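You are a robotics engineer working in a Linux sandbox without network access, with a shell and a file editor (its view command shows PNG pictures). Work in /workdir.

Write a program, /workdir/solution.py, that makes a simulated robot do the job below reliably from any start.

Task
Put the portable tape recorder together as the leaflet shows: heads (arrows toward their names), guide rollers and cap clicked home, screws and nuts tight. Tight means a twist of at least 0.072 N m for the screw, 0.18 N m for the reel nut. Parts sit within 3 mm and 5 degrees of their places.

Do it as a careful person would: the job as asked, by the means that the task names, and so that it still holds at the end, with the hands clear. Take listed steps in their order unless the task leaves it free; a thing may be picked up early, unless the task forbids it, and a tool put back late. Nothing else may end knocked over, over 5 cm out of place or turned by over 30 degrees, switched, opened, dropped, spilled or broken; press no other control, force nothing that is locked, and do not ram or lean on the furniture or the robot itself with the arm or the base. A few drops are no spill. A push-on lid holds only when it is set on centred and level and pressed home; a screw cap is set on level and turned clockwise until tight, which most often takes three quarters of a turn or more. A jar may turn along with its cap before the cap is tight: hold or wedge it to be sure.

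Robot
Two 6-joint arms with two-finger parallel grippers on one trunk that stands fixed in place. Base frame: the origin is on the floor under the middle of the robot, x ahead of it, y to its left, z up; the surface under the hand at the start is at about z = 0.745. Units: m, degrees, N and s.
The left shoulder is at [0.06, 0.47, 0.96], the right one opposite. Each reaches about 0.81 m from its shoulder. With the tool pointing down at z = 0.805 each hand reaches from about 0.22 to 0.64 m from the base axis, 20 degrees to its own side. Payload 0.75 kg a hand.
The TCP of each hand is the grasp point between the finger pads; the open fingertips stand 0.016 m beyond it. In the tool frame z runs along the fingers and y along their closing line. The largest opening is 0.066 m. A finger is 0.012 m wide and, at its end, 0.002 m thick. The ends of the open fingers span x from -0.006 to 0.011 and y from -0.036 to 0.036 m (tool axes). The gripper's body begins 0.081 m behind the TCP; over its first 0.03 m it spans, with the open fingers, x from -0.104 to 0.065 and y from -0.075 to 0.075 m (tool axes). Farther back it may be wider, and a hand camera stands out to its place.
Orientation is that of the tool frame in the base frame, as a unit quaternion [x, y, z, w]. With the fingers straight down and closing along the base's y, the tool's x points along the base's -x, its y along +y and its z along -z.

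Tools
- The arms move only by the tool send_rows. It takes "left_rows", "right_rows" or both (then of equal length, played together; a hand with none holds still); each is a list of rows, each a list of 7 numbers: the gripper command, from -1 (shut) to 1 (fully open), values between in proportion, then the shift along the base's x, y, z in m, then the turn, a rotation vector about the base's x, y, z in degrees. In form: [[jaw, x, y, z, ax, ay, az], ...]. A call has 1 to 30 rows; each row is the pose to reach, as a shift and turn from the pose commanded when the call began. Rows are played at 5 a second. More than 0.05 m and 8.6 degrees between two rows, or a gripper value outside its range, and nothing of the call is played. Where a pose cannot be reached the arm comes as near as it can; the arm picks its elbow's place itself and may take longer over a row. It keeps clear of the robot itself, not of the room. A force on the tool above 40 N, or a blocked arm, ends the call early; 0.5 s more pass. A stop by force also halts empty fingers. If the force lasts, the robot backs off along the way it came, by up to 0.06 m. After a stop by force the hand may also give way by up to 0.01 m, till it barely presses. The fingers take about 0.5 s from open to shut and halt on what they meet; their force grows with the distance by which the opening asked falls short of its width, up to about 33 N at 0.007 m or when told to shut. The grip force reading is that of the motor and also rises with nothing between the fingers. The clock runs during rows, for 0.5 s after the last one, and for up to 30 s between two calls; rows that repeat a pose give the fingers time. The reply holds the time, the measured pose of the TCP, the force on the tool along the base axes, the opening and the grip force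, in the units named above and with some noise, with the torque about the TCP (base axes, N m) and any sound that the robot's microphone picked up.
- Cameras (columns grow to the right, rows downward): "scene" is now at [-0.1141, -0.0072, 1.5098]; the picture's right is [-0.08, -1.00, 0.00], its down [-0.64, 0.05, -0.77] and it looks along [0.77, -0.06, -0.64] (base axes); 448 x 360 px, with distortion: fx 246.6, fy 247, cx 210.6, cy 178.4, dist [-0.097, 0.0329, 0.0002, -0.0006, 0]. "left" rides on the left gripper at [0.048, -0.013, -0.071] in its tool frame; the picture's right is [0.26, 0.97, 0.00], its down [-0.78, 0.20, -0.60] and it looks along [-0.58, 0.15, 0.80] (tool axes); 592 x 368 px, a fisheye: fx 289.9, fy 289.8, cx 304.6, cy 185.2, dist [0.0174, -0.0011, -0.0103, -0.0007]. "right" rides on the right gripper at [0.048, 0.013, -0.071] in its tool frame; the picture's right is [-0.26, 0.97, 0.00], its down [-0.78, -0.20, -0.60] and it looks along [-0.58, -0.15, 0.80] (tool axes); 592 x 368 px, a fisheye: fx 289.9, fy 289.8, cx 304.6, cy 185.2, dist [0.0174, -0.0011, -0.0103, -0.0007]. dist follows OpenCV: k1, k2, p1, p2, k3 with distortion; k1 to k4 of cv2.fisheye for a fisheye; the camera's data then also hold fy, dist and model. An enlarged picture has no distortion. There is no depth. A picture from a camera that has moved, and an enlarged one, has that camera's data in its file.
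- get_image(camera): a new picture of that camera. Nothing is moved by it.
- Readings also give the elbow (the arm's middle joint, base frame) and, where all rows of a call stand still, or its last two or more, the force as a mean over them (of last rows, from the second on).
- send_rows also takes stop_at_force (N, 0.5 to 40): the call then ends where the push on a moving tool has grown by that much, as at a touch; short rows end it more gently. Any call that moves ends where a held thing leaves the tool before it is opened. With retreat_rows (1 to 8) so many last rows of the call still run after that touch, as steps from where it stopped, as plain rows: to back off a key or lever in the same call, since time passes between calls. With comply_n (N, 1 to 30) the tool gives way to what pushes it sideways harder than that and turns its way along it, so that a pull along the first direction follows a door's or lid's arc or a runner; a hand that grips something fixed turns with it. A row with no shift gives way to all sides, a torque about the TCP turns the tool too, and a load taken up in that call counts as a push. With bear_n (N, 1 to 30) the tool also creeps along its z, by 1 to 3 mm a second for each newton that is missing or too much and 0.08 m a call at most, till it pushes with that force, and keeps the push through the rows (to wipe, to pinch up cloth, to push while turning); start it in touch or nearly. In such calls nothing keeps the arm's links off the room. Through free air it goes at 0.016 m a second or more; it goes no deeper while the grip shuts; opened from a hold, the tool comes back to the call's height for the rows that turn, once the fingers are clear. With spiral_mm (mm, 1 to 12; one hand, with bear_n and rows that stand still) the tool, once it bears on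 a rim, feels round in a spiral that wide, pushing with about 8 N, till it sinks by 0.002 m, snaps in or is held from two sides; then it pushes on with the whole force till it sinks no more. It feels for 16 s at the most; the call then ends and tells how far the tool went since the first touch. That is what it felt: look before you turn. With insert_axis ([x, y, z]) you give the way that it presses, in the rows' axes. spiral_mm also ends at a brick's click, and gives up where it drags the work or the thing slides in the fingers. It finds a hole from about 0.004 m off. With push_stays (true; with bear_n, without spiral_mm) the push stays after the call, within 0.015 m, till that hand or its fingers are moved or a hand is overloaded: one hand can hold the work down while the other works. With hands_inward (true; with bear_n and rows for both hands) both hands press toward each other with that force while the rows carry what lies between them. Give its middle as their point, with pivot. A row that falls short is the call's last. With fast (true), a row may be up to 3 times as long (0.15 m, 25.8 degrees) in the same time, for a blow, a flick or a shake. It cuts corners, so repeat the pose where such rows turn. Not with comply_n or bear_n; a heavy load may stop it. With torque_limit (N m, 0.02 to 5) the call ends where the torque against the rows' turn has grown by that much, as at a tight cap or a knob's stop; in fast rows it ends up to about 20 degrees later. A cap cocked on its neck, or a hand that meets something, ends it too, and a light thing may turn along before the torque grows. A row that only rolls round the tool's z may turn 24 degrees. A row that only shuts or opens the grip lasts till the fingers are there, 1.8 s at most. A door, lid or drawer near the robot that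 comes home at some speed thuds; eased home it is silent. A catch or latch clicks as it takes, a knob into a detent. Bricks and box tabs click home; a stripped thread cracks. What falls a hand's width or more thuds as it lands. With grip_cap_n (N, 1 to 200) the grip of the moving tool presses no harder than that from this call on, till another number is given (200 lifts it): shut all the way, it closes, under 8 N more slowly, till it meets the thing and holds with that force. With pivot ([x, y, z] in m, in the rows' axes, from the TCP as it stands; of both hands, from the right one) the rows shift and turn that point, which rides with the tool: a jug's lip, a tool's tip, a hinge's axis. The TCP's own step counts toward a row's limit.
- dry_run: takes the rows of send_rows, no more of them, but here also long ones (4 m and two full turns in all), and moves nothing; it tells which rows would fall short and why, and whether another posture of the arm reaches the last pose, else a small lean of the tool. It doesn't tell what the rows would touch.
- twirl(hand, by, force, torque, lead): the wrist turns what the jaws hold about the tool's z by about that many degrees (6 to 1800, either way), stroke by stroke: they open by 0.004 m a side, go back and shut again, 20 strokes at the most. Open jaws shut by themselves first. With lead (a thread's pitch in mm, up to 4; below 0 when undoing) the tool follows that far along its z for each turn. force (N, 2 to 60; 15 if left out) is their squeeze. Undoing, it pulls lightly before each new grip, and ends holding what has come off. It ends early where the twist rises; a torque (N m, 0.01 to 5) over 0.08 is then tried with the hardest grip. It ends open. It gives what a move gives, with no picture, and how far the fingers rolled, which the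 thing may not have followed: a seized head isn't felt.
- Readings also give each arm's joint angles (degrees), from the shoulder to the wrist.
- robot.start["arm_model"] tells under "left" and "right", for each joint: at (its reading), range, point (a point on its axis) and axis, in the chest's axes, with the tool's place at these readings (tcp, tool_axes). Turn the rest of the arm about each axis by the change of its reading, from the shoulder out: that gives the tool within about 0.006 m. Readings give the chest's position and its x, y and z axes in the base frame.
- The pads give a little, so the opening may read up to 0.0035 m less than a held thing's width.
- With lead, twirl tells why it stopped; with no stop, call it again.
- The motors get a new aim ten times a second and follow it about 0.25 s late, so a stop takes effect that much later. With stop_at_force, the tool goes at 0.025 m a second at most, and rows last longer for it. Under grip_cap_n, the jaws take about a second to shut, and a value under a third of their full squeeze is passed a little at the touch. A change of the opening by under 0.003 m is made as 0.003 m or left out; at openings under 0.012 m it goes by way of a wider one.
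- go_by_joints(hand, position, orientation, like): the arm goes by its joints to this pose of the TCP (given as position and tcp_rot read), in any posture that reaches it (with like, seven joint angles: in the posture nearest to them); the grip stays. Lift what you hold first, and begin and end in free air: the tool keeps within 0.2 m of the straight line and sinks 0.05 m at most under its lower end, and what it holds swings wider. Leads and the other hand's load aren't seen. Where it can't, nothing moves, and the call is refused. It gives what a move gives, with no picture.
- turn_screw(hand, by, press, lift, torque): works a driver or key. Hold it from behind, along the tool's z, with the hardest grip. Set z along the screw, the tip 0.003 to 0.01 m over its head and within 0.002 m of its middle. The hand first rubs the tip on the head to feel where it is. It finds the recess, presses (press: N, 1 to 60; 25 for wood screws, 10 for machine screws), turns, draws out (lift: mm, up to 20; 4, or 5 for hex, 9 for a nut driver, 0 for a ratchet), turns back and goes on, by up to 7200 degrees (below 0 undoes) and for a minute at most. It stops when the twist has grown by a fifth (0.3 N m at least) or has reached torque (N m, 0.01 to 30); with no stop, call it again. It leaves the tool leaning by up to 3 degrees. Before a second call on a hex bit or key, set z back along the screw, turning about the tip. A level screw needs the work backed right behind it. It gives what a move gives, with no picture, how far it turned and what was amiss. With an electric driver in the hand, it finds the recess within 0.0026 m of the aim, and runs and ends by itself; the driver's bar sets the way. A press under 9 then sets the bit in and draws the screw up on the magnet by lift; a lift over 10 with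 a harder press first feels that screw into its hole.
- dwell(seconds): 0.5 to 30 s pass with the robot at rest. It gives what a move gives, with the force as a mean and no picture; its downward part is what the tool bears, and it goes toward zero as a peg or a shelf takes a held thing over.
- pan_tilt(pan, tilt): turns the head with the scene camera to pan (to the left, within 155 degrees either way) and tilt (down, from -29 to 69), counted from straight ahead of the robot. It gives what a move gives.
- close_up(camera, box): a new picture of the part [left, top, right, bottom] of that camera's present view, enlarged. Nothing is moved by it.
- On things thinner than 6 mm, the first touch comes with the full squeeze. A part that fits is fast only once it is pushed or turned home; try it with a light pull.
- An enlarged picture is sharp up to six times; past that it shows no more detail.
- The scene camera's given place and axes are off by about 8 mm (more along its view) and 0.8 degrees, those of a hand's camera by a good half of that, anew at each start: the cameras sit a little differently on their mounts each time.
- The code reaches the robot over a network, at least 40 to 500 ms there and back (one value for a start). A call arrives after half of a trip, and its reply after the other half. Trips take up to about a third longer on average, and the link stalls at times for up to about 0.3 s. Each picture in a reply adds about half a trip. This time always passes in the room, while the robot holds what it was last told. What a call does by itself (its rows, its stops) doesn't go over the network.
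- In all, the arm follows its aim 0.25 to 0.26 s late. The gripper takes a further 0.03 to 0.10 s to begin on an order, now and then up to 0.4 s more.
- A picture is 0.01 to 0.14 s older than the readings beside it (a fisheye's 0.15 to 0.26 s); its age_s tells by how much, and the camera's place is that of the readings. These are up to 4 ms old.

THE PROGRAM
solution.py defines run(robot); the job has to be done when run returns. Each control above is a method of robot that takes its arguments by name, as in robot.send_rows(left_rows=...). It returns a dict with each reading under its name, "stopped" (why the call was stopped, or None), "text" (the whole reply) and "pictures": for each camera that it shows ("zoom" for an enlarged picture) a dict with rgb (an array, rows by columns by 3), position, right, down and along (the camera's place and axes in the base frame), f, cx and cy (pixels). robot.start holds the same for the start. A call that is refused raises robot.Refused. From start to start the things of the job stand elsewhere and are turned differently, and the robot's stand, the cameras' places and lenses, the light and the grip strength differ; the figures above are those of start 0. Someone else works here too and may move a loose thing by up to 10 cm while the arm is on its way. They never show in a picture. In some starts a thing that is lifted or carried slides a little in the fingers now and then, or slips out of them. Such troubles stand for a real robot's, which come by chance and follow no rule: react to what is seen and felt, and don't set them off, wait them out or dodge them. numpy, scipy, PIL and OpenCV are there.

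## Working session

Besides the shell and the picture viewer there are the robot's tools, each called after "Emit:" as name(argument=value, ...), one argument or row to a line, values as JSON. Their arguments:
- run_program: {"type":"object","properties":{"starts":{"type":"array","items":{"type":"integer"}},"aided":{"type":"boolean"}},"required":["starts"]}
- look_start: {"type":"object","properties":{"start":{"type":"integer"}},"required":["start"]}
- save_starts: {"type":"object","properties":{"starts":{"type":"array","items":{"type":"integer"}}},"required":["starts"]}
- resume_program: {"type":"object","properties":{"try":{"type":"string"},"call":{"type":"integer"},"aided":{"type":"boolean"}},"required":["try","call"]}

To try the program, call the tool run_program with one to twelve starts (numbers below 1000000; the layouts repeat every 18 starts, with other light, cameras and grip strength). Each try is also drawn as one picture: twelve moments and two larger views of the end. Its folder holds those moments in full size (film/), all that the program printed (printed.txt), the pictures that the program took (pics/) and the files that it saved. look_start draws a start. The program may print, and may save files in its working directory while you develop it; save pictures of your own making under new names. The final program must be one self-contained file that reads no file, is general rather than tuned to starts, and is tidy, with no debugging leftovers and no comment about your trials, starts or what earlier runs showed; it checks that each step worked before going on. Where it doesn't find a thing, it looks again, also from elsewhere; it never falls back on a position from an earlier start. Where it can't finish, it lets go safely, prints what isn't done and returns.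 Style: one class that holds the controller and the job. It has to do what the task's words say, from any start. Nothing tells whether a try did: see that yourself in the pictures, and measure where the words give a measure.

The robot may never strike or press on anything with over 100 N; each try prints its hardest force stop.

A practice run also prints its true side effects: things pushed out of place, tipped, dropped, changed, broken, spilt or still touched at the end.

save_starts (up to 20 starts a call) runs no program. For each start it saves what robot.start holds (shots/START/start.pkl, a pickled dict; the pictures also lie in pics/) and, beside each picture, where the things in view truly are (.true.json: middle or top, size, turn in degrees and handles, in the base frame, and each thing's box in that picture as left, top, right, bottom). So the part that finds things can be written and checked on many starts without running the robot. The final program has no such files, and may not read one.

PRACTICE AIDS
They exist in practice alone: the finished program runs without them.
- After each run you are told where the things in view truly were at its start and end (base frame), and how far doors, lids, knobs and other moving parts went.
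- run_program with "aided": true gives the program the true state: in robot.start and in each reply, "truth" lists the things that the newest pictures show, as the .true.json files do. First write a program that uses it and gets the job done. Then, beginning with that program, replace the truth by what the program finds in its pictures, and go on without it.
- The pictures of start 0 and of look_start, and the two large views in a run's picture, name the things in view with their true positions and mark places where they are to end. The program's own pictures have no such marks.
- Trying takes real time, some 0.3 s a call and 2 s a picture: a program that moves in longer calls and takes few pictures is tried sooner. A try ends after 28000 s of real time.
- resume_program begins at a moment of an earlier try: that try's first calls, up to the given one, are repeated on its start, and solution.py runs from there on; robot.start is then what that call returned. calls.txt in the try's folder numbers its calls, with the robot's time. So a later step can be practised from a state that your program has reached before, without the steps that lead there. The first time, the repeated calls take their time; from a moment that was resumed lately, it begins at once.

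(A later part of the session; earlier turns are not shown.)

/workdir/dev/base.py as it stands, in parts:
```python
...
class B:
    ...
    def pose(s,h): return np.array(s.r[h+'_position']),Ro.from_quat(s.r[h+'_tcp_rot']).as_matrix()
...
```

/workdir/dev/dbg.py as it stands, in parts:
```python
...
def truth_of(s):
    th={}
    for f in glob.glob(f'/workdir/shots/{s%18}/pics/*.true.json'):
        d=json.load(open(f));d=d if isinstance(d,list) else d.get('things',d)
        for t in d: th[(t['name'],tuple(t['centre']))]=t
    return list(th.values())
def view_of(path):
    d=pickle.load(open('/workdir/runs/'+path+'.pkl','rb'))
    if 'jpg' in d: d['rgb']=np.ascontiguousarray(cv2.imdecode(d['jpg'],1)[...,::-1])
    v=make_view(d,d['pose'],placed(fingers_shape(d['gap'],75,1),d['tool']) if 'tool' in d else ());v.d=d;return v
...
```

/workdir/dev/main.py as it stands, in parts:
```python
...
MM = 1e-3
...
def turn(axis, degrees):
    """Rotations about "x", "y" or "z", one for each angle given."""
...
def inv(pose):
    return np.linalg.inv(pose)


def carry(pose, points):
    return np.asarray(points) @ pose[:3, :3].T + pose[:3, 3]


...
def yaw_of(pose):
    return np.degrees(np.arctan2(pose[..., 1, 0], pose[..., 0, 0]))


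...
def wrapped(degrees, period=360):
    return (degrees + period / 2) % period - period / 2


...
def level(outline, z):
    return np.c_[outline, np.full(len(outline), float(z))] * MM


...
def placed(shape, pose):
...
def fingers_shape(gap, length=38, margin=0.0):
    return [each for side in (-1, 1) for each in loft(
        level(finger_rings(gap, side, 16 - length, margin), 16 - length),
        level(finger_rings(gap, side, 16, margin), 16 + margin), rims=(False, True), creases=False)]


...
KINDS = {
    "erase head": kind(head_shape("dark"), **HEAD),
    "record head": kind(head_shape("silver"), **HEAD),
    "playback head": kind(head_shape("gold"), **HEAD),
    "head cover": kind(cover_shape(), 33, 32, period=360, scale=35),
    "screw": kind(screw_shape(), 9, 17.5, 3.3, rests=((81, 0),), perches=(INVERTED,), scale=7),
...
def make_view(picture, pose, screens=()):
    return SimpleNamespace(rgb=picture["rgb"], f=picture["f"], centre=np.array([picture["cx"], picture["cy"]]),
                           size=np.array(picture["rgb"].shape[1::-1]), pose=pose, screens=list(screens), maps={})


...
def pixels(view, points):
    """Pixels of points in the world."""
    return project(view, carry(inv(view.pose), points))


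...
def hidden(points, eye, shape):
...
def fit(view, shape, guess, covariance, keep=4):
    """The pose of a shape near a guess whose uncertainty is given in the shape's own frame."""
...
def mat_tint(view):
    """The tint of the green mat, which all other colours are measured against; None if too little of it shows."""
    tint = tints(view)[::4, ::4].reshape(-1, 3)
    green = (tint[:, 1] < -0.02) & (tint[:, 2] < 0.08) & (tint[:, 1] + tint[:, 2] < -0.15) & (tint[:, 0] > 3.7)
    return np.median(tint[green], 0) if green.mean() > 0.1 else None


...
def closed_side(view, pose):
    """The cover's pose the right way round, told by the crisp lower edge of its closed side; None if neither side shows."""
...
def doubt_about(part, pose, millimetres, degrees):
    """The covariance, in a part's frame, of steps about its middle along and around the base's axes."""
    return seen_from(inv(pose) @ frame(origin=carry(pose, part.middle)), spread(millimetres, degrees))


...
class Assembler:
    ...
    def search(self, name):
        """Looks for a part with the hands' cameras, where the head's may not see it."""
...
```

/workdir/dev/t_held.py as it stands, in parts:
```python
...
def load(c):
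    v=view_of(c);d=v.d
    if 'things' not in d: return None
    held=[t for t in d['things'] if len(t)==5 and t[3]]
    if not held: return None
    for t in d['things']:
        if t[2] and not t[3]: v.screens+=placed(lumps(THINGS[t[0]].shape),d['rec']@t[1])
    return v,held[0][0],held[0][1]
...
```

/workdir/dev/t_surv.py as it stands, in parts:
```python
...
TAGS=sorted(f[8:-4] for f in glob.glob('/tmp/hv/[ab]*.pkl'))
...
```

Emit:
run_program(
  starts=[74,75,77,86,87,80,91,96,99,121,137,142],
  aided=true,
)

```text
start 74: the program ran to its end; ended at 537 s after 409 calls; force stops 0; side effects: none; picture: runs/027_start74/film.png
truly, at the start (base frame, m): portable tape recorder middle [0.514, -0.05, 0.798], turned -90.0 degrees; head cover middle [0.358, -0.173, 0.762], turned -92.0 degrees; reel table middle [0.482, 0.183, 0.752], turned 44.0 degrees; empty reel middle [0.636, 0.228, 0.75], turned -152.0 degrees; reel table middle [0.282, -0.384, 0.752], turned -173.0 degrees; empty reel middle [0.552, -0.285, 0.75], turned -4.0 degrees; capstan sleeve middle [0.61, -0.378, 0.755], turned 66.0 degrees; pinch roller middle [0.421, -0.38, 0.753], turned 92.0 degrees; erase head middle [0.279, -0.03, 0.754], turned -80.0 degrees; record head middle [0.383, 0.179, 0.754], turned 34.0 degrees; playback head middle [0.363, -0.02, 0.754], turned 38.0 degrees; screw middle [0.333, -0.06, 0.748], turned 86.0 degrees; screw middle [0.266, 0.232, 0.749], turned 41.0 degrees; guide roller middle [0.364, 0.075, 0.754], turned -112.0 degrees; guide roller middle [0.383, -0.291, 0.754], turned 160.0 degrees; roller cap middle [0.438, 0.252, 0.751], turned -80.0 degrees
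truly, at the end (base frame, m): portable tape recorder middle [0.514, -0.05, 0.798], turned -90.0 degrees; head cover middle [0.461, -0.032, 0.832], turned -90.0 degrees; reel table middle [0.482, 0.183, 0.752], turned 44.0 degrees; empty reel middle [0.636, 0.228, 0.75], turned -152.0 degrees; reel table middle [0.282, -0.384, 0.752], turned -173.0 degrees; empty reel middle [0.552, -0.285, 0.75], turned -4.0 degrees; capstan sleeve middle [0.61, -0.378, 0.755], turned 66.0 degrees; pinch roller middle [0.421, -0.38, 0.753], turned 92.0 degrees; erase head middle [0.46, 0.002, 0.829], turned -90.0 degrees; record head middle [0.46, -0.032, 0.829], turned -90.0 degrees; playback head middle [0.46, -0.066, 0.829], turned -91.0 degrees; screw middle [0.341, 0.005, 0.748], turned -85.0 degrees; screw middle [0.266, 0.232, 0.749], turned 41.0 degrees; guide roller middle [0.364, 0.075, 0.754], turned -112.0 degrees; guide roller middle [0.383, -0.291, 0.754], turned 160.0 degrees; roller cap middle [0.438, 0.252, 0.751], turned -80.0 degrees

start 75: the program ran to its end; ended at 555 s after 337 calls; force stops 0; side effects: none; picture: runs/027_start75/film.png
truly, at the start (base frame, m): portable tape recorder middle [0.54, -0.064, 0.798], turned -81.0 degrees; head cover middle [0.352, -0.135, 0.762], turned -88.0 degrees; reel table middle [0.298, 0.276, 0.752], turned 22.0 degrees; empty reel middle [0.569, 0.286, 0.75], turned -170.0 degrees; reel table middle [0.438, -0.37, 0.752], turned 110.0 degrees; empty reel middle [0.573, -0.343, 0.75], turned -79.0 degrees; capstan sleeve middle [0.319, -0.297, 0.755], turned 143.0 degrees; pinch roller middle [0.452, -0.298, 0.753], turned 30.0 degrees; erase head middle [0.446, 0.317, 0.754], turned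 -68.0 degrees; record head middle [0.381, 0.134, 0.754], turned 155.0 degrees; playback head middle [0.274, 0.196, 0.754], turned 132.0 degrees; screw middle [0.344, 0.12, 0.748], turned -67.0 degrees; screw middle [0.311, -0.373, 0.749], turned -17.0 degrees; guide roller middle [0.343, 0.2, 0.754], turned -24.0 degrees; guide roller middle [0.351, -0.38, 0.754], turned 100.0 degrees; roller cap middle [0.402, 0.357, 0.751], turned -77.0 degrees
truly, at the end (base frame, m): portable tape recorder middle [0.54, -0.064, 0.798], turned -81.0 degrees; head cover middle [0.485, -0.054, 0.832], turned -82.0 degrees; reel table middle [0.298, 0.276, 0.752], turned 22.0 degrees; empty reel middle [0.569, 0.286, 0.75], turned -170.0 degrees; reel table middle [0.438, -0.37, 0.752], turned 110.0 degrees; empty reel middle [0.573, -0.343, 0.75], turned -79.0 degrees; capstan sleeve middle [0.319, -0.297, 0.755], turned 143.0 degrees; pinch roller middle [0.452, -0.298, 0.753], turned 30.0 degrees; record head middle [0.484, -0.054, 0.829], turned -81.0 degrees; playback head middle [0.489, -0.088, 0.829], turned -82.0 degrees; screw middle [0.344, 0.12, 0.748], turned -67.0 degrees; screw middle [0.311, -0.373, 0.749], turned -17.0 degrees; guide roller middle [0.343, 0.2, 0.754], turned -24.0 degrees; guide roller middle [0.351, -0.38, 0.754], turned 100.0 degrees; roller cap middle [0.402, 0.357, 0.751], turned -77.0 degrees; reel nut middle [0.354, 0.022, 0.752], turned 14.0 degrees
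erase head: the erase head is not where it was

start 77: the program ran to its end; ended at 600 s after 442 calls; force stops 0; side effects: none; picture: runs/027_start77/film.png
truly, at the start (base frame, m): portable tape recorder middle [0.515, 0.05, 0.798], turned -90.0 degrees; head cover middle [0.36, -0.007, 0.762], turned -89.0 degrees; reel table middle [0.393, 0.313, 0.752], turned 175.0 degrees; empty reel middle [0.682, 0.363, 0.75], turned -66.0 degrees; reel table middle [0.356, -0.251, 0.752], turned 171.0 degrees; empty reel middle [0.549, -0.207, 0.75], turned 145.0 degrees; capstan sleeve middle [0.342, -0.138, 0.755], turned 36.0 degrees; pinch roller middle [0.43, -0.186, 0.753], turned 171.0 degrees; erase head middle [0.328, 0.106, 0.754], turned -154.0 degrees; record head middle [0.515, 0.281, 0.754], turned 165.0 degrees; playback head middle [0.427, 0.46, 0.754], turned -93.0 degrees; screw middle [0.351, -0.105, 0.748], turned -116.0 degrees; screw middle [0.298, 0.059, 0.748], turned -85.0 degrees; guide roller middle [0.493, 0.45, 0.754], turned 150.0 degrees; guide roller middle [0.263, -0.291, 0.754], turned -76.0 degrees; roller cap middle [0.245, -0.04, 0.751], turned 43.0 degrees
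truly, at the end (base frame, m): portable tape recorder middle [0.515, 0.05, 0.798], turned -90.0 degrees; head cover middle [0.36, -0.007, 0.762], turned -89.0 degrees; reel table middle [0.393, 0.313, 0.752], turned 175.0 degrees; empty reel middle [0.682, 0.363, 0.75], turned -66.0 degrees; reel table middle [0.356, -0.251, 0.752], turned 171.0 degrees; empty reel middle [0.549, -0.207, 0.75], turned 145.0 degrees; capstan sleeve middle [0.342, -0.138, 0.755], turned 36.0 degrees; pinch roller middle [0.43, -0.186, 0.753], turned 171.0 degrees; erase head middle [0.46, 0.102, 0.829], turned -90.0 degrees; record head middle [0.46, 0.068, 0.829], turned -88.0 degrees; playback head middle [0.46, 0.034, 0.829], turned -90.0 degrees; screw middle [0.351, -0.105, 0.748], turned -116.0 degrees; screw middle [0.298, 0.059, 0.748], turned -85.0 degrees; guide roller middle [0.263, -0.291, 0.754], turned -76.0 degrees; roller cap middle [0.245, -0.04, 0.751], turned 43.0 degrees; reel nut middle [0.399, 0.234, 0.752], turned 97.0 degrees
erase head: stopped in row 4 (left hand): the held thing left the tool; the commanded pose is now the measured one

start 86: the program ran to its end; ended at 602 s after 359 calls; force stops 0; side effects: rec playback is still touched; picture: runs/027_start86/film.png
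truly, at the start (base frame, m): portable tape recorder middle [0.58, 0.069, 0.798], turned -93.0 degrees; head cover middle [0.422, 0.006, 0.762], turned -88.0 degrees; reel table middle [0.35, 0.343, 0.752], turned 0.0 degrees; empty reel middle [0.645, 0.419, 0.75], turned -89.0 degrees; reel table middle [0.536, -0.231, 0.752], turned 159.0 degrees; empty reel middle [0.687, -0.254, 0.75], turned -49.0 degrees; capstan sleeve middle [0.312, -0.251, 0.755], turned 118.0 degrees; pinch roller middle [0.461, -0.266, 0.753], turned 125.0 degrees; erase head middle [0.313, 0.175, 0.759], turned 177.0 degrees; record head middle [0.503, 0.315, 0.754], turned -163.0 degrees; playback head middle [0.465, 0.401, 0.754], turned -57.0 degrees; screw middle [0.409, 0.16, 0.748], turned -162.0 degrees; screw middle [0.504, 0.399, 0.748], turned 173.0 degrees; guide roller middle [0.416, 0.116, 0.754], turned 152.0 degrees; guide roller middle [0.403, -0.199, 0.754], turned 58.0 degrees; roller cap middle [0.386, 0.264, 0.751], turned 111.0 degrees
truly, at the end (base frame, m): portable tape recorder middle [0.58, 0.069, 0.798], turned -93.0 degrees; head cover middle [0.422, 0.006, 0.762], turned -88.0 degrees; reel table middle [0.35, 0.343, 0.752], turned 0.0 degrees; empty reel middle [0.645, 0.419, 0.75], turned -89.0 degrees; reel table middle [0.536, -0.231, 0.752], turned 159.0 degrees; empty reel middle [0.687, -0.254, 0.75], turned -49.0 degrees; pinch roller middle [0.461, -0.266, 0.753], turned 125.0 degrees; erase head middle [0.528, 0.124, 0.829], turned -93.0 degrees; record head middle [0.526, 0.091, 0.829], turned -94.0 degrees; playback head middle [0.524, 0.055, 0.841], turned -93.0 degrees; screw middle [0.409, 0.16, 0.748], turned -162.0 degrees; screw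 middle [0.504, 0.399, 0.748], turned 173.0 degrees; guide roller middle [0.416, 0.116, 0.754], turned 152.0 degrees; guide roller middle [0.403, -0.199, 0.754], turned 58.0 degrees; roller cap middle [0.386, 0.264, 0.751], turned 111.0 degrees; reel nut middle [0.47, 0.261, 0.752], turned 44.0 degrees
erase head: the erase head is not where it was
playback head: stopped in row 30 (right hand): the arm was blocked; the commanded pose is now the measured one

start 87: the program ran to its end; ended at 600 s after 414 calls; force stops 0; side effects: rec cover is still touched; picture: runs/027_start87/film.png
truly, at the start (base frame, m): portable tape recorder middle [0.529, 0.069, 0.798], turned -91.0 degrees; head cover middle [0.354, 0.112, 0.762], turned 102.0 degrees; reel table middle [0.288, 0.439, 0.752], turned -109.0 degrees; empty reel middle [0.589, 0.384, 0.75], turned -79.0 degrees; reel table middle [0.409, -0.218, 0.752], turned 178.0 degrees; empty reel middle [0.606, -0.199, 0.75], turned -11.0 degrees; capstan sleeve middle [0.249, -0.102, 0.755], turned -26.0 degrees; pinch roller middle [0.476, -0.165, 0.753], turned 30.0 degrees; erase head middle [0.37, 0.359, 0.754], turned 20.0 degrees; record head middle [0.476, 0.274, 0.754], turned -158.0 degrees; playback head middle [0.262, 0.137, 0.758], turned 168.0 degrees; screw middle [0.364, -0.059, 0.749], turned -4.0 degrees; screw middle [0.355, -0.143, 0.748], turned 174.0 degrees; guide roller middle [0.297, 0.341, 0.754], turned 38.0 degrees; guide roller middle [0.286, -0.268, 0.754], turned -50.0 degrees; roller cap middle [0.479, -0.116, 0.751], turned 57.0 degrees
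truly, at the end (base frame, m): portable tape recorder middle [0.529, 0.069, 0.798], turned -91.0 degrees; head cover middle [0.475, 0.087, 0.863], turned 89.0 degrees; reel table middle [0.288, 0.439, 0.752], turned -109.0 degrees; empty reel middle [0.589, 0.384, 0.75], turned -79.0 degrees; reel table middle [0.409, -0.218, 0.752], turned 178.0 degrees; empty reel middle [0.606, -0.199, 0.75], turned -11.0 degrees; capstan sleeve middle [0.249, -0.102, 0.755], turned -26.0 degrees; pinch roller middle [0.476, -0.165, 0.753], turned 30.0 degrees; erase head middle [0.475, 0.122, 0.829], turned -90.0 degrees; record head middle [0.474, 0.088, 0.829], turned -92.0 degrees; playback head middle [0.474, 0.054, 0.829], turned -91.0 degrees; screw middle [0.364, -0.059, 0.749], turned -4.0 degrees; screw middle [0.355, -0.143, 0.748], turned 174.0 degrees; guide roller middle [0.297, 0.341, 0.754], turned 38.0 degrees; guide roller middle [0.286, -0.268, 0.754], turned -50.0 degrees; reel nut middle [0.453, 0.345, 0.752], turned 26.0 degrees

start 80: the program ran to its end; ended at 601 s after 353 calls; force stops 0; side effects: rec cover is still touched; picture: runs/027_start80/film.png
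truly, at the start (base frame, m): portable tape recorder middle [0.535, 0.024, 0.798], turned -90.0 degrees; head cover middle [0.374, -0.049, 0.762], turned 95.0 degrees; reel table middle [0.419, 0.364, 0.752], turned -29.0 degrees; empty reel middle [0.595, 0.319, 0.75], turned -119.0 degrees; reel table middle [0.309, -0.233, 0.752], turned 98.0 degrees; empty reel middle [0.521, -0.258, 0.75], turned -10.0 degrees; capstan sleeve middle [0.368, 0.088, 0.755], turned -91.0 degrees; pinch roller middle [0.413, -0.346, 0.753], turned 96.0 degrees; erase head middle [0.353, 0.297, 0.754], turned -145.0 degrees; record head middle [0.339, 0.246, 0.754], turned 97.0 degrees; playback head middle [0.391, 0.158, 0.754], turned 3.0 degrees; screw middle [0.296, 0.315, 0.748], turned -173.0 degrees; screw middle [0.339, -0.153, 0.749], turned 113.0 degrees; guide roller middle [0.462, 0.287, 0.754], turned -158.0 degrees; guide roller middle [0.33, -0.35, 0.754], turned 56.0 degrees; roller cap middle [0.459, 0.225, 0.751], turned 152.0 degrees
truly, at the end (base frame, m): portable tape recorder middle [0.535, 0.024, 0.798], turned -90.0 degrees; head cover middle [0.479, 0.043, 0.868], turned 90.0 degrees; reel table middle [0.419, 0.364, 0.752], turned -29.0 degrees; empty reel middle [0.595, 0.319, 0.75], turned -119.0 degrees; reel table middle [0.309, -0.233, 0.752], turned 98.0 degrees; empty reel middle [0.521, -0.258, 0.75], turned -10.0 degrees; capstan sleeve middle [0.368, 0.088, 0.755], turned -91.0 degrees; pinch roller middle [0.413, -0.346, 0.753], turned 96.0 degrees; erase head middle [0.48, 0.076, 0.829], turned -89.0 degrees; record head middle [0.48, 0.042, 0.829], turned -89.0 degrees; playback head middle [0.48, 0.008, 0.829], turned -90.0 degrees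; screw middle [0.296, 0.315, 0.748], turned -173.0 degrees; screw middle [0.339, -0.153, 0.749], turned 113.0 degrees; guide roller middle [0.462, 0.287, 0.754], turned -158.0 degrees; guide roller middle [0.33, -0.35, 0.754], turned 56.0 degrees; roller cap middle [0.459, 0.225, 0.751], turned 152.0 degrees
playback head: there is no way to bring the playback head to its place

start 91: the program ran to its end; ended at 294 s after 218 calls; force stops 0; side effects: none; picture: runs/027_start91/film.png
truly, at the start (base frame, m): portable tape recorder middle [0.547, 0.007, 0.798], turned -87.0 degrees; head cover middle [0.412, -0.23, 0.762], turned 168.0 degrees; reel table middle [0.411, 0.405, 0.752], turned 76.0 degrees; empty reel middle [0.565, 0.324, 0.75], turned 12.0 degrees; reel table middle [0.541, -0.206, 0.752], turned -150.0 degrees; empty reel middle [0.676, -0.302, 0.75], turned -98.0 degrees; capstan sleeve middle [0.319, -0.301, 0.755], turned -53.0 degrees; pinch roller middle [0.383, -0.325, 0.753], turned -74.0 degrees; erase head middle [0.483, 0.193, 0.754], turned 15.0 degrees; record head middle [0.34, 0.29, 0.754], turned 77.0 degrees; playback head middle [0.357, 0.34, 0.754], turned 113.0 degrees; screw middle [0.453, 0.334, 0.748], turned 4.0 degrees; screw middle [0.341, 0.126, 0.748], turned -107.0 degrees; guide roller middle [0.393, 0.116, 0.754], turned 151.0 degrees; guide roller middle [0.61, -0.191, 0.754], turned 69.0 degrees; roller cap middle [0.394, 0.208, 0.751], turned 76.0 degrees
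truly, at the end (base frame, m): portable tape recorder middle [0.547, 0.007, 0.798], turned -87.0 degrees; head cover middle [0.49, 0.022, 0.832], turned 94.0 degrees; reel table middle [0.411, 0.405, 0.752], turned 76.0 degrees; empty reel middle [0.565, 0.324, 0.75], turned 12.0 degrees; reel table middle [0.541, -0.206, 0.752], turned -150.0 degrees; empty reel middle [0.676, -0.302, 0.75], turned -98.0 degrees; capstan sleeve middle [0.319, -0.301, 0.755], turned -53.0 degrees; pinch roller middle [0.383, -0.325, 0.753], turned -74.0 degrees; erase head middle [0.483, 0.193, 0.754], turned 15.0 degrees; record head middle [0.34, 0.29, 0.754], turned 77.0 degrees; playback head middle [0.357, 0.34, 0.754], turned 113.0 degrees; screw middle [0.495, -0.043, 0.848], turned 83.0 degrees; screw middle [0.341, 0.126, 0.748], turned -107.0 degrees; guide roller middle [0.393, 0.116, 0.754], turned 151.0 degrees; guide roller middle [0.61, -0.191, 0.754], turned 69.0 degrees; roller cap middle [0.394, 0.208, 0.751], turned 76.0 degrees
screw: the screw cannot be gripped on its place
screw: the screw cannot be gripped on its place
screw: the screw cannot be gripped on its place

start 96: the program ran to its end; ended at 425 s after 231 calls; force stops 0; side effects: none; picture: runs/027_start96/film.png
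truly, at the start (base frame, m): portable tape recorder middle [0.59, -0.037, 0.798], turned -92.0 degrees; head cover middle [0.394, -0.112, 0.762], turned -94.0 degrees; reel table middle [0.476, 0.232, 0.752], turned 15.0 degrees; empty reel middle [0.639, 0.263, 0.75], turned -51.0 degrees; reel table middle [0.408, -0.303, 0.752], turned -143.0 degrees; empty reel middle [0.6, -0.301, 0.75], turned 16.0 degrees; capstan sleeve middle [0.298, 0.041, 0.755], turned -81.0 degrees; pinch roller middle [0.433, 0.066, 0.753], turned 6.0 degrees; erase head middle [0.449, 0.012, 0.754], turned 16.0 degrees; record head middle [0.407, 0.255, 0.754], turned -123.0 degrees; playback head middle [0.396, 0.201, 0.754], turned 162.0 degrees; screw middle [0.298, -0.003, 0.748], turned 159.0 degrees; screw middle [0.305, 0.08, 0.748], turned 131.0 degrees; guide roller middle [0.438, 0.115, 0.754], turned -75.0 degrees; guide roller middle [0.455, -0.381, 0.754], turned -174.0 degrees; roller cap middle [0.347, 0.374, 0.751], turned -36.0 degrees
truly, at the end (base frame, m): portable tape recorder middle [0.59, -0.037, 0.798], turned -92.0 degrees; head cover middle [0.536, -0.017, 0.832], turned -92.0 degrees; reel table middle [0.476, 0.232, 0.752], turned 15.0 degrees; empty reel middle [0.639, 0.263, 0.75], turned -51.0 degrees; reel table middle [0.408, -0.303, 0.752], turned -143.0 degrees; empty reel middle [0.6, -0.301, 0.75], turned 16.0 degrees; capstan sleeve middle [0.298, 0.041, 0.755], turned -81.0 degrees; pinch roller middle [0.433, 0.066, 0.753], turned 6.0 degrees; erase head middle [0.449, 0.012, 0.754], turned 16.0 degrees; record head middle [0.407, 0.255, 0.754], turned -123.0 degrees; playback head middle [0.396, 0.201, 0.754], turned 162.0 degrees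; screw middle [0.298, -0.003, 0.748], turned 159.0 degrees; screw middle [0.534, -0.081, 0.843], turned -69.0 degrees; guide roller middle [0.438, 0.115, 0.754], turned -75.0 degrees; guide roller middle [0.455, -0.381, 0.754], turned -174.0 degrees; roller cap middle [0.347, 0.374, 0.751], turned -36.0 degrees

start 99: the program ran to its end; ended at 590 s after 260 calls; force stops 0; side effects: none; picture: runs/027_start99/film.png
truly, at the start (base frame, m): portable tape recorder middle [0.564, -0.054, 0.798], turned -86.0 degrees; head cover middle [0.384, -0.116, 0.762], turned 98.0 degrees; reel table middle [0.42, 0.221, 0.752], turned 86.0 degrees; empty reel middle [0.58, 0.269, 0.75], turned 50.0 degrees; reel table middle [0.369, -0.324, 0.752], turned 5.0 degrees; empty reel middle [0.574, -0.293, 0.75], turned -92.0 degrees; capstan sleeve middle [0.466, -0.3, 0.755], turned 108.0 degrees; pinch roller middle [0.457, -0.354, 0.753], turned -90.0 degrees; erase head middle [0.35, 0.048, 0.754], turned 20.0 degrees; record head middle [0.295, 0.316, 0.754], turned -117.0 degrees; playback head middle [0.362, 0.17, 0.754], turned 96.0 degrees; screw middle [0.34, 0.23, 0.748], turned -167.0 degrees; screw middle [0.243, -0.106, 0.748], turned -176.0 degrees; guide roller middle [0.375, 0.318, 0.754], turned 103.0 degrees; guide roller middle [0.284, -0.291, 0.754], turned 14.0 degrees; roller cap middle [0.394, 0.065, 0.751], turned -49.0 degrees
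truly, at the end (base frame, m): portable tape recorder middle [0.564, -0.054, 0.798], turned -86.0 degrees; head cover middle [0.506, -0.041, 0.832], turned 97.0 degrees; reel table middle [0.42, 0.221, 0.752], turned 86.0 degrees; empty reel middle [0.58, 0.269, 0.75], turned 50.0 degrees; reel table middle [0.369, -0.324, 0.752], turned 5.0 degrees; empty reel middle [0.574, -0.293, 0.75], turned -92.0 degrees; capstan sleeve middle [0.466, -0.3, 0.755], turned 108.0 degrees; pinch roller middle [0.457, -0.354, 0.753], turned -90.0 degrees; erase head middle [0.35, 0.048, 0.754], turned 20.0 degrees; record head middle [0.295, 0.316, 0.754], turned -117.0 degrees; playback head middle [0.362, 0.17, 0.754], turned 96.0 degrees; screw middle [0.34, 0.23, 0.748], turned -167.0 degrees; screw middle [0.514, -0.104, 0.843], turned -66.0 degrees; guide roller middle [0.375, 0.318, 0.754], turned 103.0 degrees; guide roller middle [0.284, -0.291, 0.754], turned 14.0 degrees; roller cap middle [0.394, 0.065, 0.751], turned -49.0 degrees

start 121: the program ran to its end; ended at 508 s after 329 calls; force stops 0; side effects: none; picture: runs/027_start121/film.png
truly, at the start (base frame, m): portable tape recorder middle [0.52, 0.019, 0.798], turned -93.0 degrees; head cover middle [0.36, -0.083, 0.762], turned -96.0 degrees; reel table middle [0.391, 0.345, 0.752], turned -135.0 degrees; empty reel middle [0.534, 0.311, 0.75], turned 44.0 degrees; reel table middle [0.365, -0.292, 0.752], turned 42.0 degrees; empty reel middle [0.519, -0.236, 0.75], turned 98.0 degrees; capstan sleeve middle [0.297, -0.189, 0.755], turned 177.0 degrees; pinch roller middle [0.226, -0.352, 0.753], turned -175.0 degrees; erase head middle [0.303, 0.171, 0.754], turned -168.0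 degrees; record head middle [0.3, 0.012, 0.754], turned 172.0 degrees; playback head middle [0.418, 0.216, 0.754], turned 2.0 degrees; screw middle [0.363, 0.022, 0.748], turned -111.0 degrees; screw middle [0.399, -0.185, 0.748], turned -108.0 degrees; guide roller middle [0.254, 0.288, 0.754], turned -131.0 degrees; guide roller middle [0.293, -0.321, 0.754], turned 38.0 degrees; roller cap middle [0.297, 0.065, 0.751], turned -54.0 degrees
truly, at the end (base frame, m): portable tape recorder middle [0.52, 0.019, 0.798], turned -93.0 degrees; head cover middle [0.36, -0.083, 0.762], turned -96.0 degrees; reel table middle [0.391, 0.345, 0.752], turned -135.0 degrees; empty reel middle [0.534, 0.311, 0.75], turned 44.0 degrees; reel table middle [0.365, -0.292, 0.752], turned 42.0 degrees; empty reel middle [0.519, -0.236, 0.75], turned 98.0 degrees; capstan sleeve middle [0.465, -0.064, 0.825], turned -125.0 degrees; pinch roller middle [0.44, -0.063, 0.823], turned -67.0 degrees; erase head middle [0.303, 0.171, 0.754], turned -168.0 degrees; record head middle [0.3, 0.012, 0.754], turned 172.0 degrees; playback head middle [0.418, 0.216, 0.754], turned 2.0 degrees; screw middle [0.363, 0.022, 0.748], turned -111.0 degrees; screw middle [0.399, -0.185, 0.748], turned -108.0 degrees; guide roller middle [0.481, 0.146, 0.824], turned 167.0 degrees; guide roller middle [0.47, -0.105, 0.824], turned 116.0 degrees; roller cap middle [0.441, -0.063, 0.837], turned -46.0 degrees

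start 137: the program ran to its end; ended at 550 s after 314 calls; force stops 0; side effects: none; picture: runs/027_start137/film.png
truly, at the start (base frame, m): portable tape recorder middle [0.509, -0.003, 0.798], turned -91.0 degrees; head cover middle [0.351, 0.021, 0.762], turned 84.0 degrees; reel table middle [0.36, 0.316, 0.752], turned 108.0 degrees; empty reel middle [0.549, 0.36, 0.75], turned -158.0 degrees; reel table middle [0.467, -0.268, 0.752], turned -67.0 degrees; empty reel middle [0.605, -0.271, 0.75], turned 118.0 degrees; capstan sleeve middle [0.397, -0.339, 0.755], turned 17.0 degrees; pinch roller middle [0.351, -0.318, 0.753], turned -131.0 degrees; erase head middle [0.354, 0.149, 0.754], turned 20.0 degrees; record head middle [0.283, 0.301, 0.754], turned -11.0 degrees; playback head middle [0.565, 0.217, 0.754], turned 67.0 degrees; screw middle [0.424, 0.264, 0.749], turned -148.0 degrees; screw middle [0.43, 0.394, 0.748], turned 168.0 degrees; guide roller middle [0.507, 0.24, 0.754], turned -156.0 degrees; guide roller middle [0.39, -0.239, 0.754], turned -140.0 degrees; roller cap middle [0.487, 0.195, 0.751], turned -91.0 degrees
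truly, at the end (base frame, m): portable tape recorder middle [0.509, -0.003, 0.798], turned -91.0 degrees; head cover middle [0.351, 0.021, 0.762], turned 84.0 degrees; reel table middle [0.558, 0.068, 0.822], turned 17.0 degrees; empty reel middle [0.559, 0.068, 0.834], turned -87.0 degrees; reel table middle [0.467, -0.268, 0.752], turned -67.0 degrees; empty reel middle [0.605, -0.271, 0.75], turned 118.0 degrees; pinch roller middle [0.351, -0.318, 0.753], turned -131.0 degrees; erase head middle [0.354, 0.149, 0.754], turned 20.0 degrees; record head middle [0.283, 0.301, 0.754], turned -11.0 degrees; playback head middle [0.565, 0.217, 0.754], turned 67.0 degrees; screw middle [0.424, 0.264, 0.749], turned -148.0 degrees; screw middle [0.43, 0.394, 0.748], turned 168.0 degrees; guide roller middle [0.507, 0.24, 0.754], turned -156.0 degrees; guide roller middle [0.39, -0.239, 0.754], turned -140.0 degrees; roller cap middle [0.487, 0.195, 0.751], turned -91.0 degrees; reel nut middle [0.558, 0.068, 0.847], turned 141.0 degrees
reel nut: the reel nut is not where it was

start 142: the program ran to its end; ended at 601 s after 337 calls; force stops 0; side effects: rec nut0 is still touched; picture: runs/027_start142/film.png
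truly, at the start (base frame, m): portable tape recorder middle [0.51, -0.068, 0.798], turned -90.0 degrees; head cover middle [0.35, -0.161, 0.762], turned -100.0 degrees; reel table middle [0.409, 0.288, 0.752], turned -106.0 degrees; empty reel middle [0.566, 0.212, 0.75], turned -79.0 degrees; reel table middle [0.374, -0.349, 0.752], turned 84.0 degrees; empty reel middle [0.509, -0.322, 0.75], turned -91.0 degrees; capstan sleeve middle [0.441, -0.411, 0.755], turned -25.0 degrees; pinch roller middle [0.289, -0.356, 0.753], turned 156.0 degrees; erase head middle [0.456, 0.135, 0.754], turned 95.0 degrees; record head middle [0.412, 0.15, 0.754], turned 0.0 degrees; playback head middle [0.331, 0.271, 0.754], turned 175.0 degrees; screw middle [0.312, -0.281, 0.749], turned -4.0 degrees; screw middle [0.338, 0.016, 0.748], turned 132.0 degrees; guide roller middle [0.342, -0.028, 0.754], turned 99.0 degrees; guide roller middle [0.371, -0.284, 0.754], turned -109.0 degrees; roller cap middle [0.258, 0.243, 0.751], turned -174.0 degrees
truly, at the end (base frame, m): portable tape recorder middle [0.51, -0.068, 0.798], turned -90.0 degrees; head cover middle [0.35, -0.161, 0.762], turned -100.0 degrees; reel table middle [0.557, 0.005, 0.822], turned 163.0 degrees; empty reel middle [0.566, 0.212, 0.75], turned -79.0 degrees; reel table middle [0.374, -0.349, 0.752], turned 84.0 degrees; empty reel middle [0.558, 0.005, 0.834], turned -6.0 degrees; pinch roller middle [0.289, -0.356, 0.753], turned 156.0 degrees; erase head middle [0.456, 0.135, 0.754], turned 95.0 degrees; record head middle [0.412, 0.15, 0.754], turned 0.0 degrees; playback head middle [0.331, 0.271, 0.754], turned 175.0 degrees; screw middle [0.312, -0.281, 0.749], turned -4.0 degrees; screw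 middle [0.338, 0.016, 0.748], turned 132.0 degrees; guide roller middle [0.342, -0.028, 0.754], turned 99.0 degrees; guide roller middle [0.371, -0.284, 0.754], turned -109.0 degrees; roller cap middle [0.258, 0.243, 0.751], turned -174.0 degrees; reel nut middle [0.557, 0.004, 0.848], turned -156.0 degrees
```

```bash
cd /workdir/runs; for d in 027*; do echo "$d $(grep -hE "SIDE|rest head cover" $d/log.txt | cut -c1-110 | tr -s ' ' | tr '\n' '|')"; done; grep -hE "MISHAP|   in |CRASH" 027*/log.txt | cut -c1-200
```

```text
027_start121 
027_start137 
027_start142 
027_start74  487 rest head cover True 0.78 0.76 moved [-0.6 1.3 -0.7] at [ 355.1 -176.8 760.8] tilt 0.43| 487 SIDE -93 was -93 truth [-92.0]| 494 rest head cover True 0.67 0.97 moved [ 0.5 2.1 -1.8] at [ 355.6 -174.7 759.1] tilt 0.56|
027_start75  479 rest head cover True 0.79 0.88 moved [-0.13 0.53 -0.26] at [ 360. -134.3 761.4] tilt 0.49| 479 SIDE -88 was -88 truth [-88.0]| 487 rest head cover True 0.56 0.92 moved [-0.8 1.3 -1.2] at [ 359.2 -133. 760.2] tilt 0.44|
027_start77  580 rest head cover True 0.78 0.8 moved [ 1.4 0.2 -1. ] at [361.8 -6.8 761. ] tilt 0.44| 580 SIDE -89 was -89 truth [-89.0]| 593 rest head cover True 0.75 0.89 moved [ 0. -1.1 0.7] at [361.8 -7.9 761.7] tilt 0.64|
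027_start80  554 rest head cover True 0.81 0.79 moved [ 0.25 0.77 -0.4 ] at [375.4 -50.6 761.6] tilt 0.16| 554 SIDE -86 was 94 truth [95.0]| 568 rest head cover True 0.62 0.71 moved [ 0.2 -1.9 -0.7] at [375.6 -52.5 760.9] tilt 1.08|
027_start86 
027_start87  539 rest head cover True 0.72 0.83 moved [1. 0.3 1.2] at [356.1 115.6 762.9] tilt 0.47| 539 SIDE -78 was 102 truth [102.0]| 550 rest head cover True 0.72 0.92 moved [-0.1 1.5 -0.1] at [356. 117. 762.8] tilt 0.58|
027_start91  104 rest head cover True 0.83 0.91 moved [-1.4 0.9 -0.8] at [ 416.5 -230.4 761. ] tilt 0.11| 104 SIDE -11 was 169 truth [168.0]| 115 rest head cover True 0.91 0.91 moved [-0.1 0.8 0.74] at [ 416.4 -229.6 761.7] tilt 0.14|
027_start96  104 rest head cover True 0.81 0.79 moved [1. 2.8 0.7] at [ 397. -108.3 762.2] tilt 0.8| 104 SIDE -94 was -94 truth [-94.0]| 117 rest head cover True 0.85 0.86 moved [-0.5 -1. -0.6] at [ 396.5 -109.3 761.7] tilt 0.94|
027_start99  120 rest head cover True 0.85 0.88 moved [ 0.4 1.6 -0.2] at [ 381.9 -114.4 761.8] tilt 0.23| 120 SIDE -82 was 98 truth [98.0]| 129 rest head cover True 0.62 0.88 moved [-0.4 1.6 -1.9] at [ 381.4 -112.8 759.9] tilt 0.22|
   238 MISHAP reel nut: the reel nut is not where it was
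   238    in ['run', 'advance', 'insert', 'fetch', 'take', 'sight_resting', 'sight_resting']
   158 MISHAP erase head: the erase head is not where it was
   158    in ['run', 'advance', 'insert', 'fetch', 'take', 'sight_resting', 'sight_resting']
   138 MISHAP erase head: stopped in row 4 (left hand): the held thing left the tool; the commanded pose is now the measured one
   138    in ['run', 'advance', 'insert', 'fetch', 'put_down', 'travel', 'glide']
   427 MISHAP playback head: there is no way to bring the playback head to its place
   427    in ['run', 'advance', 'insert', 'fetch']
   124 MISHAP erase head: the erase head is not where it was
   124    in ['run', 'advance', 'insert', 'fetch', 'take', 'sight_resting', 'sight_resting']
   528 MISHAP playback head: stopped in row 30 (right hand): the arm was blocked; the commanded pose is now the measured one
   528    in ['run', 'advance', 'insert', 'fetch', 'take', 'travel', 'glide']
   261 MISHAP screw: the screw cannot be gripped on its place
   261    in ['run', 'advance', 'tighten', 'plan_stroke']
   268 MISHAP screw: the screw cannot be gripped on its place
   268    in ['run', 'advance', 'tighten', 'plan_stroke']
   268 MISHAP screw: the screw cannot be gripped on its place
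   268    in ['run', 'advance', 'tighten', 'plan_stroke']
```

```bash
cd /workdir/dev; cat dbg.py | head -60; cat > t_side.py <<'EOF'
from dbg import *
import re
ims=[]
for d in sorted(glob.glob('/workdir/runs/02[7-9]*')+glob.glob('/workdir/runs/03*')):
    L=open(d+'/log.txt').read().split('\n')
    for i,l in enumerate(L):
        if 'SIDE' in l:
            n=[re.search(r'v(\d+)',x).group(1) for x in L[:i] if ' look ' in x][-1];p=pickle.load(open(f'{d}/v{n}.pkl','rb'));v=view_of(f'{d}/v{n}.pkl')
            th=[t for t in p['things'] if t[0]=='head cover'][0];part=KINDS['head cover']
            v.screens=placed(fingers_shape(66,75,1),p['tool']);pose=fit(v,part.shape,th[1],doubt_about(part,th[1],(5,5,1.5),(.5,.5,4)),6).pose
            ty=[x['yaw'] for x in p['truth'] if x['name']=='head cover'][0]
            if abs(wrapped(yaw_of(pose)-ty))>90: pose=pose@turn('z',180)
            eye=carry(inv(pose),v.pose[:3,3]);r=closed_side(v,pose)
            print(d[-8:],'closed' if eye[1]>0 else 'open',(eye*1e3).round(),'ok' if r is not None and abs(wrapped(yaw_of(r)-ty))<90 else 'WRONG')
            q=pose@turn('z',180*(eye[1]<0));g=np.stack(np.meshgrid(np.linspace(-85,85,340),np.linspace(44,-16,120)),-1);pts=np.dstack([g[...,0],np.full(g.shape[:2],16.5),g[...,1]])*MM
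            im=cv2.remap((np.sqrt(v.rgb/255)*255).astype(np.uint8),np.float32(pixels(v,carry(q,pts))),None,1);ims.append(np.vstack([cv2.resize((np.sqrt(v.rgb/255)*255).astype(np.uint8),(340,320)),im]))
while len(ims)%4: ims.append(ims[0]*0)
cv2.imwrite('/tmp/m.png',np.vstack([np.hstack(ims[i:i+4]) for i in range(0,len(ims),4)])[...,::-1])
EOF
python3 t_side.py
```

```text
import sys,pickle,time,glob,json; sys.path.insert(0,'/workdir/dev')
from main import *
import main
np.set_printoptions(precision=2,suppress=True,linewidth=200)
def sheet(ims,cols,name='/workdir/dev/m.png',size=None):
    if size: ims=[cv2.resize(i,size,interpolation=cv2.INTER_AREA) for i in ims]
    h=max(i.shape[0] for i in ims);w=max(i.shape[1] for i in ims);M=np.zeros((h*((len(ims)+cols-1)//cols),w*cols,3),np.uint8)
    for k,i in enumerate(ims): M[h*(k//cols):,w*(k%cols):][:i.shape[0],:i.shape[1]]=i
    cv2.imwrite(name,M[...,::-1])
def draw(view,shape,pose,im=None,col=(255,0,0),r=12):
    im=(np.sqrt(view.rgb/255)*255).astype(np.uint8) if im is None else im
    p,_=outline(view,shape,pose,4,2000)
    for u in pixels(view,carry(pose,p)): cv2.circle(im,tuple(np.round(u*16).astype(int).tolist()),r,col,-1,cv2.LINE_AA,4)
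    return im
def truth_of(s):
    th={}
    for f in glob.glob(f'/workdir/shots/{s%18}/pics/*.true.json'):
        d=json.load(open(f));d=d if isinstance(d,list) else d.get('things',d)
        for t in d: th[(t['name'],tuple(t['centre']))]=t
    return list(th.values())
def view_of(path):
    d=pickle.load(open('/workdir/runs/'+path+'.pkl','rb'))
    if 'jpg' in d: d['rgb']=np.ascontiguousarray(cv2.imdecode(d['jpg'],1)[...,::-1])
    v=make_view(d,d['pose'],placed(fingers_shape(d['gap'],75,1),d['tool']) if 'tool' in d else ());v.d=d;return v
def mmdeg(s): return (np.array(s)*[1e3,1e3,1e3,57.3,57.3,57.3]).round(1)Traceback (most recent call last):
  File "/workdir/dev/t_side.py", line 8, in <module>
    n=[re.search(r'v(\d+)',x).group(1) for x in L[:i] if ' look ' in x][-1];p=pickle.load(open(f'{d}/v{n}.pkl','rb'));v=view_of(f'{d}/v{n}.pkl')
                                                                                                                        ~~~~~~~^^^^^^^^^^^^^^^^^
  File "/workdir/dev/dbg.py", line 22, in view_of
    d=pickle.load(open('/workdir/runs/'+path+'.pkl','rb'))
                  ~~~~^^^^^^^^^^^^^^^^^^^^^^^^^^^^^^^^^^^
FileNotFoundError: [Errno 2] No such file or directory: '/workdir/runs//workdir/runs/027_start74/v045.pkl.pkl'
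```

```bash
cd /workdir/dev; sed -i "s|v=view_of(f'{d}/v{n}.pkl')|v=view_of(f'{d[14:]}/v{n}')|" t_side.py; python3 t_side.py
```

```text
_start74 open [ 26. -89. 264.] ok
_start75 open [ 27. -92. 248.] ok
_start77 open [ 23. -85. 269.] ok
_start80 closed [-25.  91. 267.] WRONG
_start87 closed [ 27.  66. 262.] WRONG
_start91 closed [ 17. 102. 260.] WRONG
_start96 open [ 31. -87. 254.] ok
_start99 closed [-25.  89. 253.] WRONG
```

View /tmp/m.png

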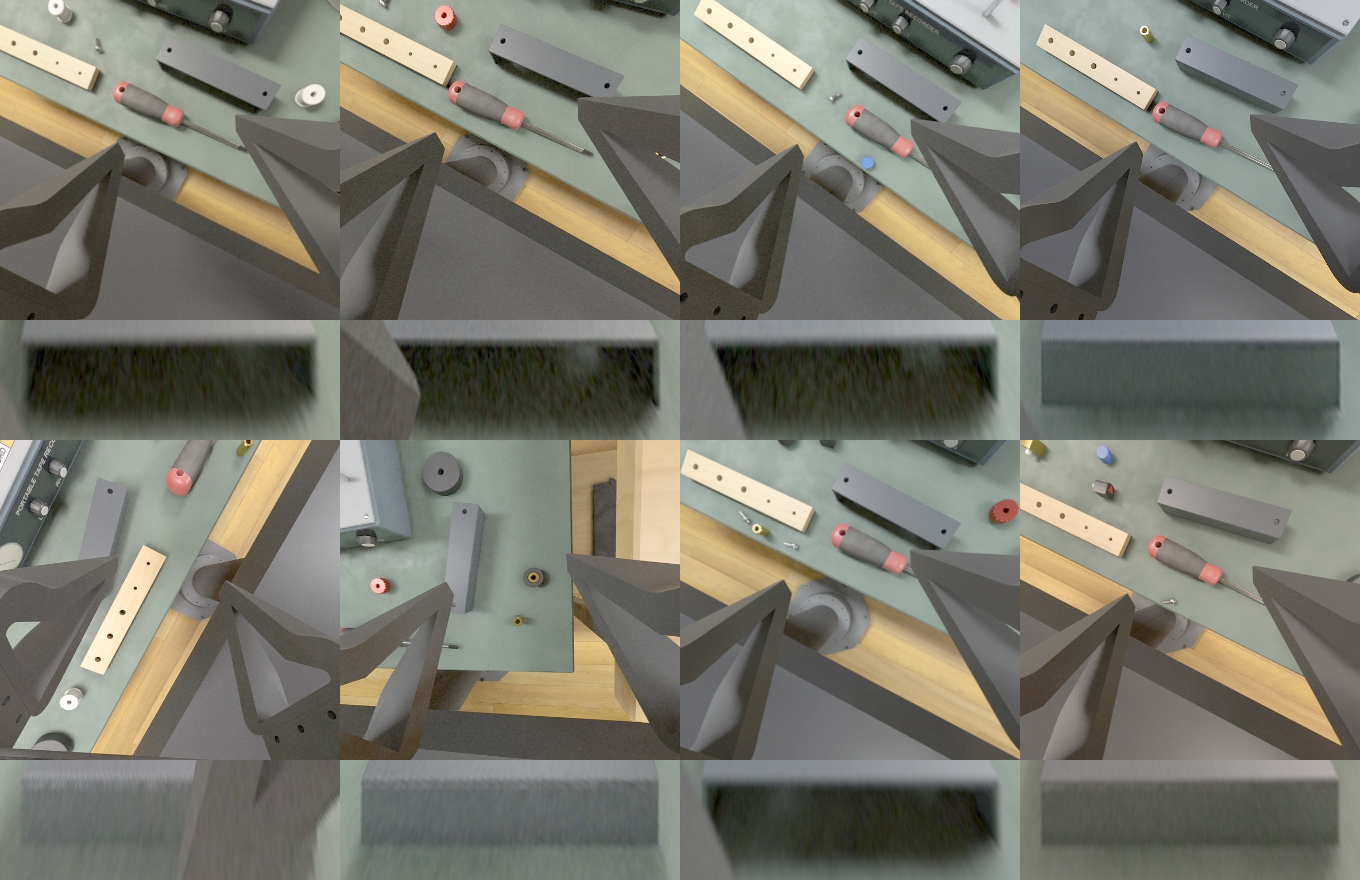

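```bash
cd /workdir/dev; cat > t_side2.py <<'EOF'
from t_surv import *
import re
def feats(v,pose,ty,tag):
    if abs(wrapped(yaw_of(pose)-ty))>90: pose=pose@turn('z',180)
    eye=carry(inv(pose),v.pose[:3,3]);q=pose@turn('z',180*(eye[1]<0));L=np.log(cv2.GaussianBlur(v.rgb.astype(np.float32),(0,0),1).mean(2)+6);out=[]
    for y,z in ((0,34),(16.5,27),(16.5,22),(16.5,16),(16.5,10),(16.5,5),(16.5,-4),(30,0),(45,0)):
        pts=carry(q,level(np.c_[np.linspace(-55,55,40),np.full(40,y)],z));ok=~hidden(pts,v.pose[:3,3],v.screens);px=np.float32(pixels(v,pts[ok]))[None]
        out.append(np.median(cv2.remap(L,px,None,1)) if ok.any() else np.nan)
    m=mat_tint(v);out=np.array(out)-(m[0] if m is not None else np.nan)
    print('closed' if eye[1]>0 else 'open  ',tag,'%.2f'%((abs(eye[1])-.0165)/eye[2]),out)
part=KINDS['head cover']
for d in sorted(glob.glob('/workdir/runs/02[7-9]*')+glob.glob('/workdir/runs/03*')):
    L=open(d+'/log.txt').read().split('\n')
    for i,l in enumerate(L):
        if 'SIDE' in l:
            n=[re.search(r'v(\d+)',x).group(1) for x in L[:i] if ' look ' in x][-1];v=view_of(f'{d[14:]}/v{n}');p=v.d
            th=[t for t in p['things'] if t[0]=='head cover'][0]
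            feats(v,fit(v,part.shape,th[1],doubt_about(part,th[1],(5,5,1.5),(.5,.5,4)),6).pose,[x['yaw'] for x in p['truth'] if x['name']=='head cover'][0],'hand'+d[-2:])
for tag in TAGS:
    d=pickle.load(open(f'/tmp/hv/{tag}.pkl','rb'));v=make_view(d,d['pose']);f=[p for n,p,m in pickle.load(open(f'/tmp/hv/r_{tag}.pkl','rb'))['found'] if n=='head cover'][0]
    feats(v,f,[t['yaw'] for t in truth_of(d['s']) if t['name']=='head cover'][0],tag+'   ')
EOF
python3 t_side2.py | sort
```

```text
closed a08    0.62 [-0.4  -1.64 -1.68 -1.69 -1.73 -1.96 -1.27 -0.15 -0.11]
closed a09    0.61 [-0.39 -1.71 -1.74 -1.75 -1.79 -1.97 -1.05 -0.19 -0.18]
closed b29    0.60 [-0.34 -1.49 -1.53 -1.58 -1.64 -1.82 -0.92 -0.16 -0.12]
closed b62    0.61 [-0.4  -1.6  -1.63 -1.66 -1.69 -1.91 -1.35 -0.17 -0.13]
closed hand80 0.28 [-0.2  -1.15 -1.17 -1.18 -1.22 -1.31 -1.22 -0.06 -0.01]
closed hand87 0.19 [-0.19 -0.66 -0.72 -0.76 -0.81 -0.82 -0.73 -0.09  0.15]
closed hand91 0.33 [ 0.22 -0.52 -0.55 -0.58 -0.64 -0.68 -0.43 -0.32  0.02]
closed hand99 0.29 [-0.16 -1.02 -1.06 -1.09 -1.15 -1.2  -0.86 -0.08 -0.04]
open   a00    0.70 [-0.41 -1.91 -1.81 -1.76 -1.68 -1.63 -1.12 -0.11 -0.08]
open   a01    0.13 [-0.28 -0.61 -0.65 -0.64 -0.63 -0.61 -0.59 -0.36 -0.15]
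open   a02    0.62 [-0.42 -2.12 -2.02 -2.01 -1.99 -1.95 -1.16 -0.17 -0.17]
open   a03    0.60 [-0.39 -2.6  -2.44 -2.36 -2.32 -2.32 -1.54 -0.12 -0.1 ]
open   a04    0.71 [-0.36 -1.57 -1.52 -1.47 -1.45 -1.41 -1.04 -0.1  -0.1 ]
open   a05    0.60 [-0.36 -1.92 -1.79 -1.7  -1.68 -1.69 -1.32 -0.14 -0.34]
open   a06    0.67 [-0.47 -2.64 -2.57 -2.5  -2.49 -2.51 -1.32 -0.41 -0.51]
open   a07    0.61 [-0.36 -1.42 -1.38 -1.35 -1.32 -1.33 -1.16 -0.16 -0.12]
open   b00    0.70 [-0.42 -1.95 -1.87 -1.76 -1.7  -1.63 -1.16 -0.13 -0.09]
open   b02    0.62 [-0.44 -2.13 -2.05 -2.   -2.02 -1.94 -1.15 -0.19 -0.19]
open   b03    0.60 [-0.4  -2.58 -2.53 -2.33 -2.36 -2.33 -1.48 -0.13 -0.12]
open   b05    0.60 [-0.36 -1.85 -1.74 -1.72 -1.7  -1.69 -1.36 -0.13 -0.32]
open   b14    0.70 [-0.36 -2.07 -1.92 -1.8  -1.74 -1.69 -1.19 -0.07 -0.06]
open   b19    0.12 [-0.38 -0.54 -0.55 -0.54 -0.53 -0.52 -0.5  -0.32 -0.15]
open   b24    0.68 [-0.33 -1.95 -1.86 -1.86 -1.92 -2.07 -1.23 -0.27 -0.35]
open   b43    0.60 [-0.36 -2.1  -2.   -1.92 -1.82 -1.75 -1.33 -0.12 -0.08]
open   b48    0.64 [-0.35 -1.52 -1.46 -1.45 -1.35 -1.24 -0.8  -0.13 -0.11]
open   b67    0.64 [-0.39 -2.38 -2.25 -2.11 -2.04 -1.86 -0.54 -0.09 -0.04]
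open   hand74 0.27 [-0.2  -2.23 -2.24 -2.17 -2.14 -2.08 -1.57  0.01 -0.01]
open   hand75 0.30 [-0.22 -2.18 -2.19 -2.09 -2.03 -2.   -1.74 -0.02 -0.02]
open   hand77 0.25 [-0.22 -2.3  -2.33 -2.26 -2.16 -2.1  -1.87 -0.05 -0.12]
open   hand96 0.28 [-0.2  -2.04 -2.1  -2.11 -2.12 -2.11 -1.7  -0.12 -0.26]
```

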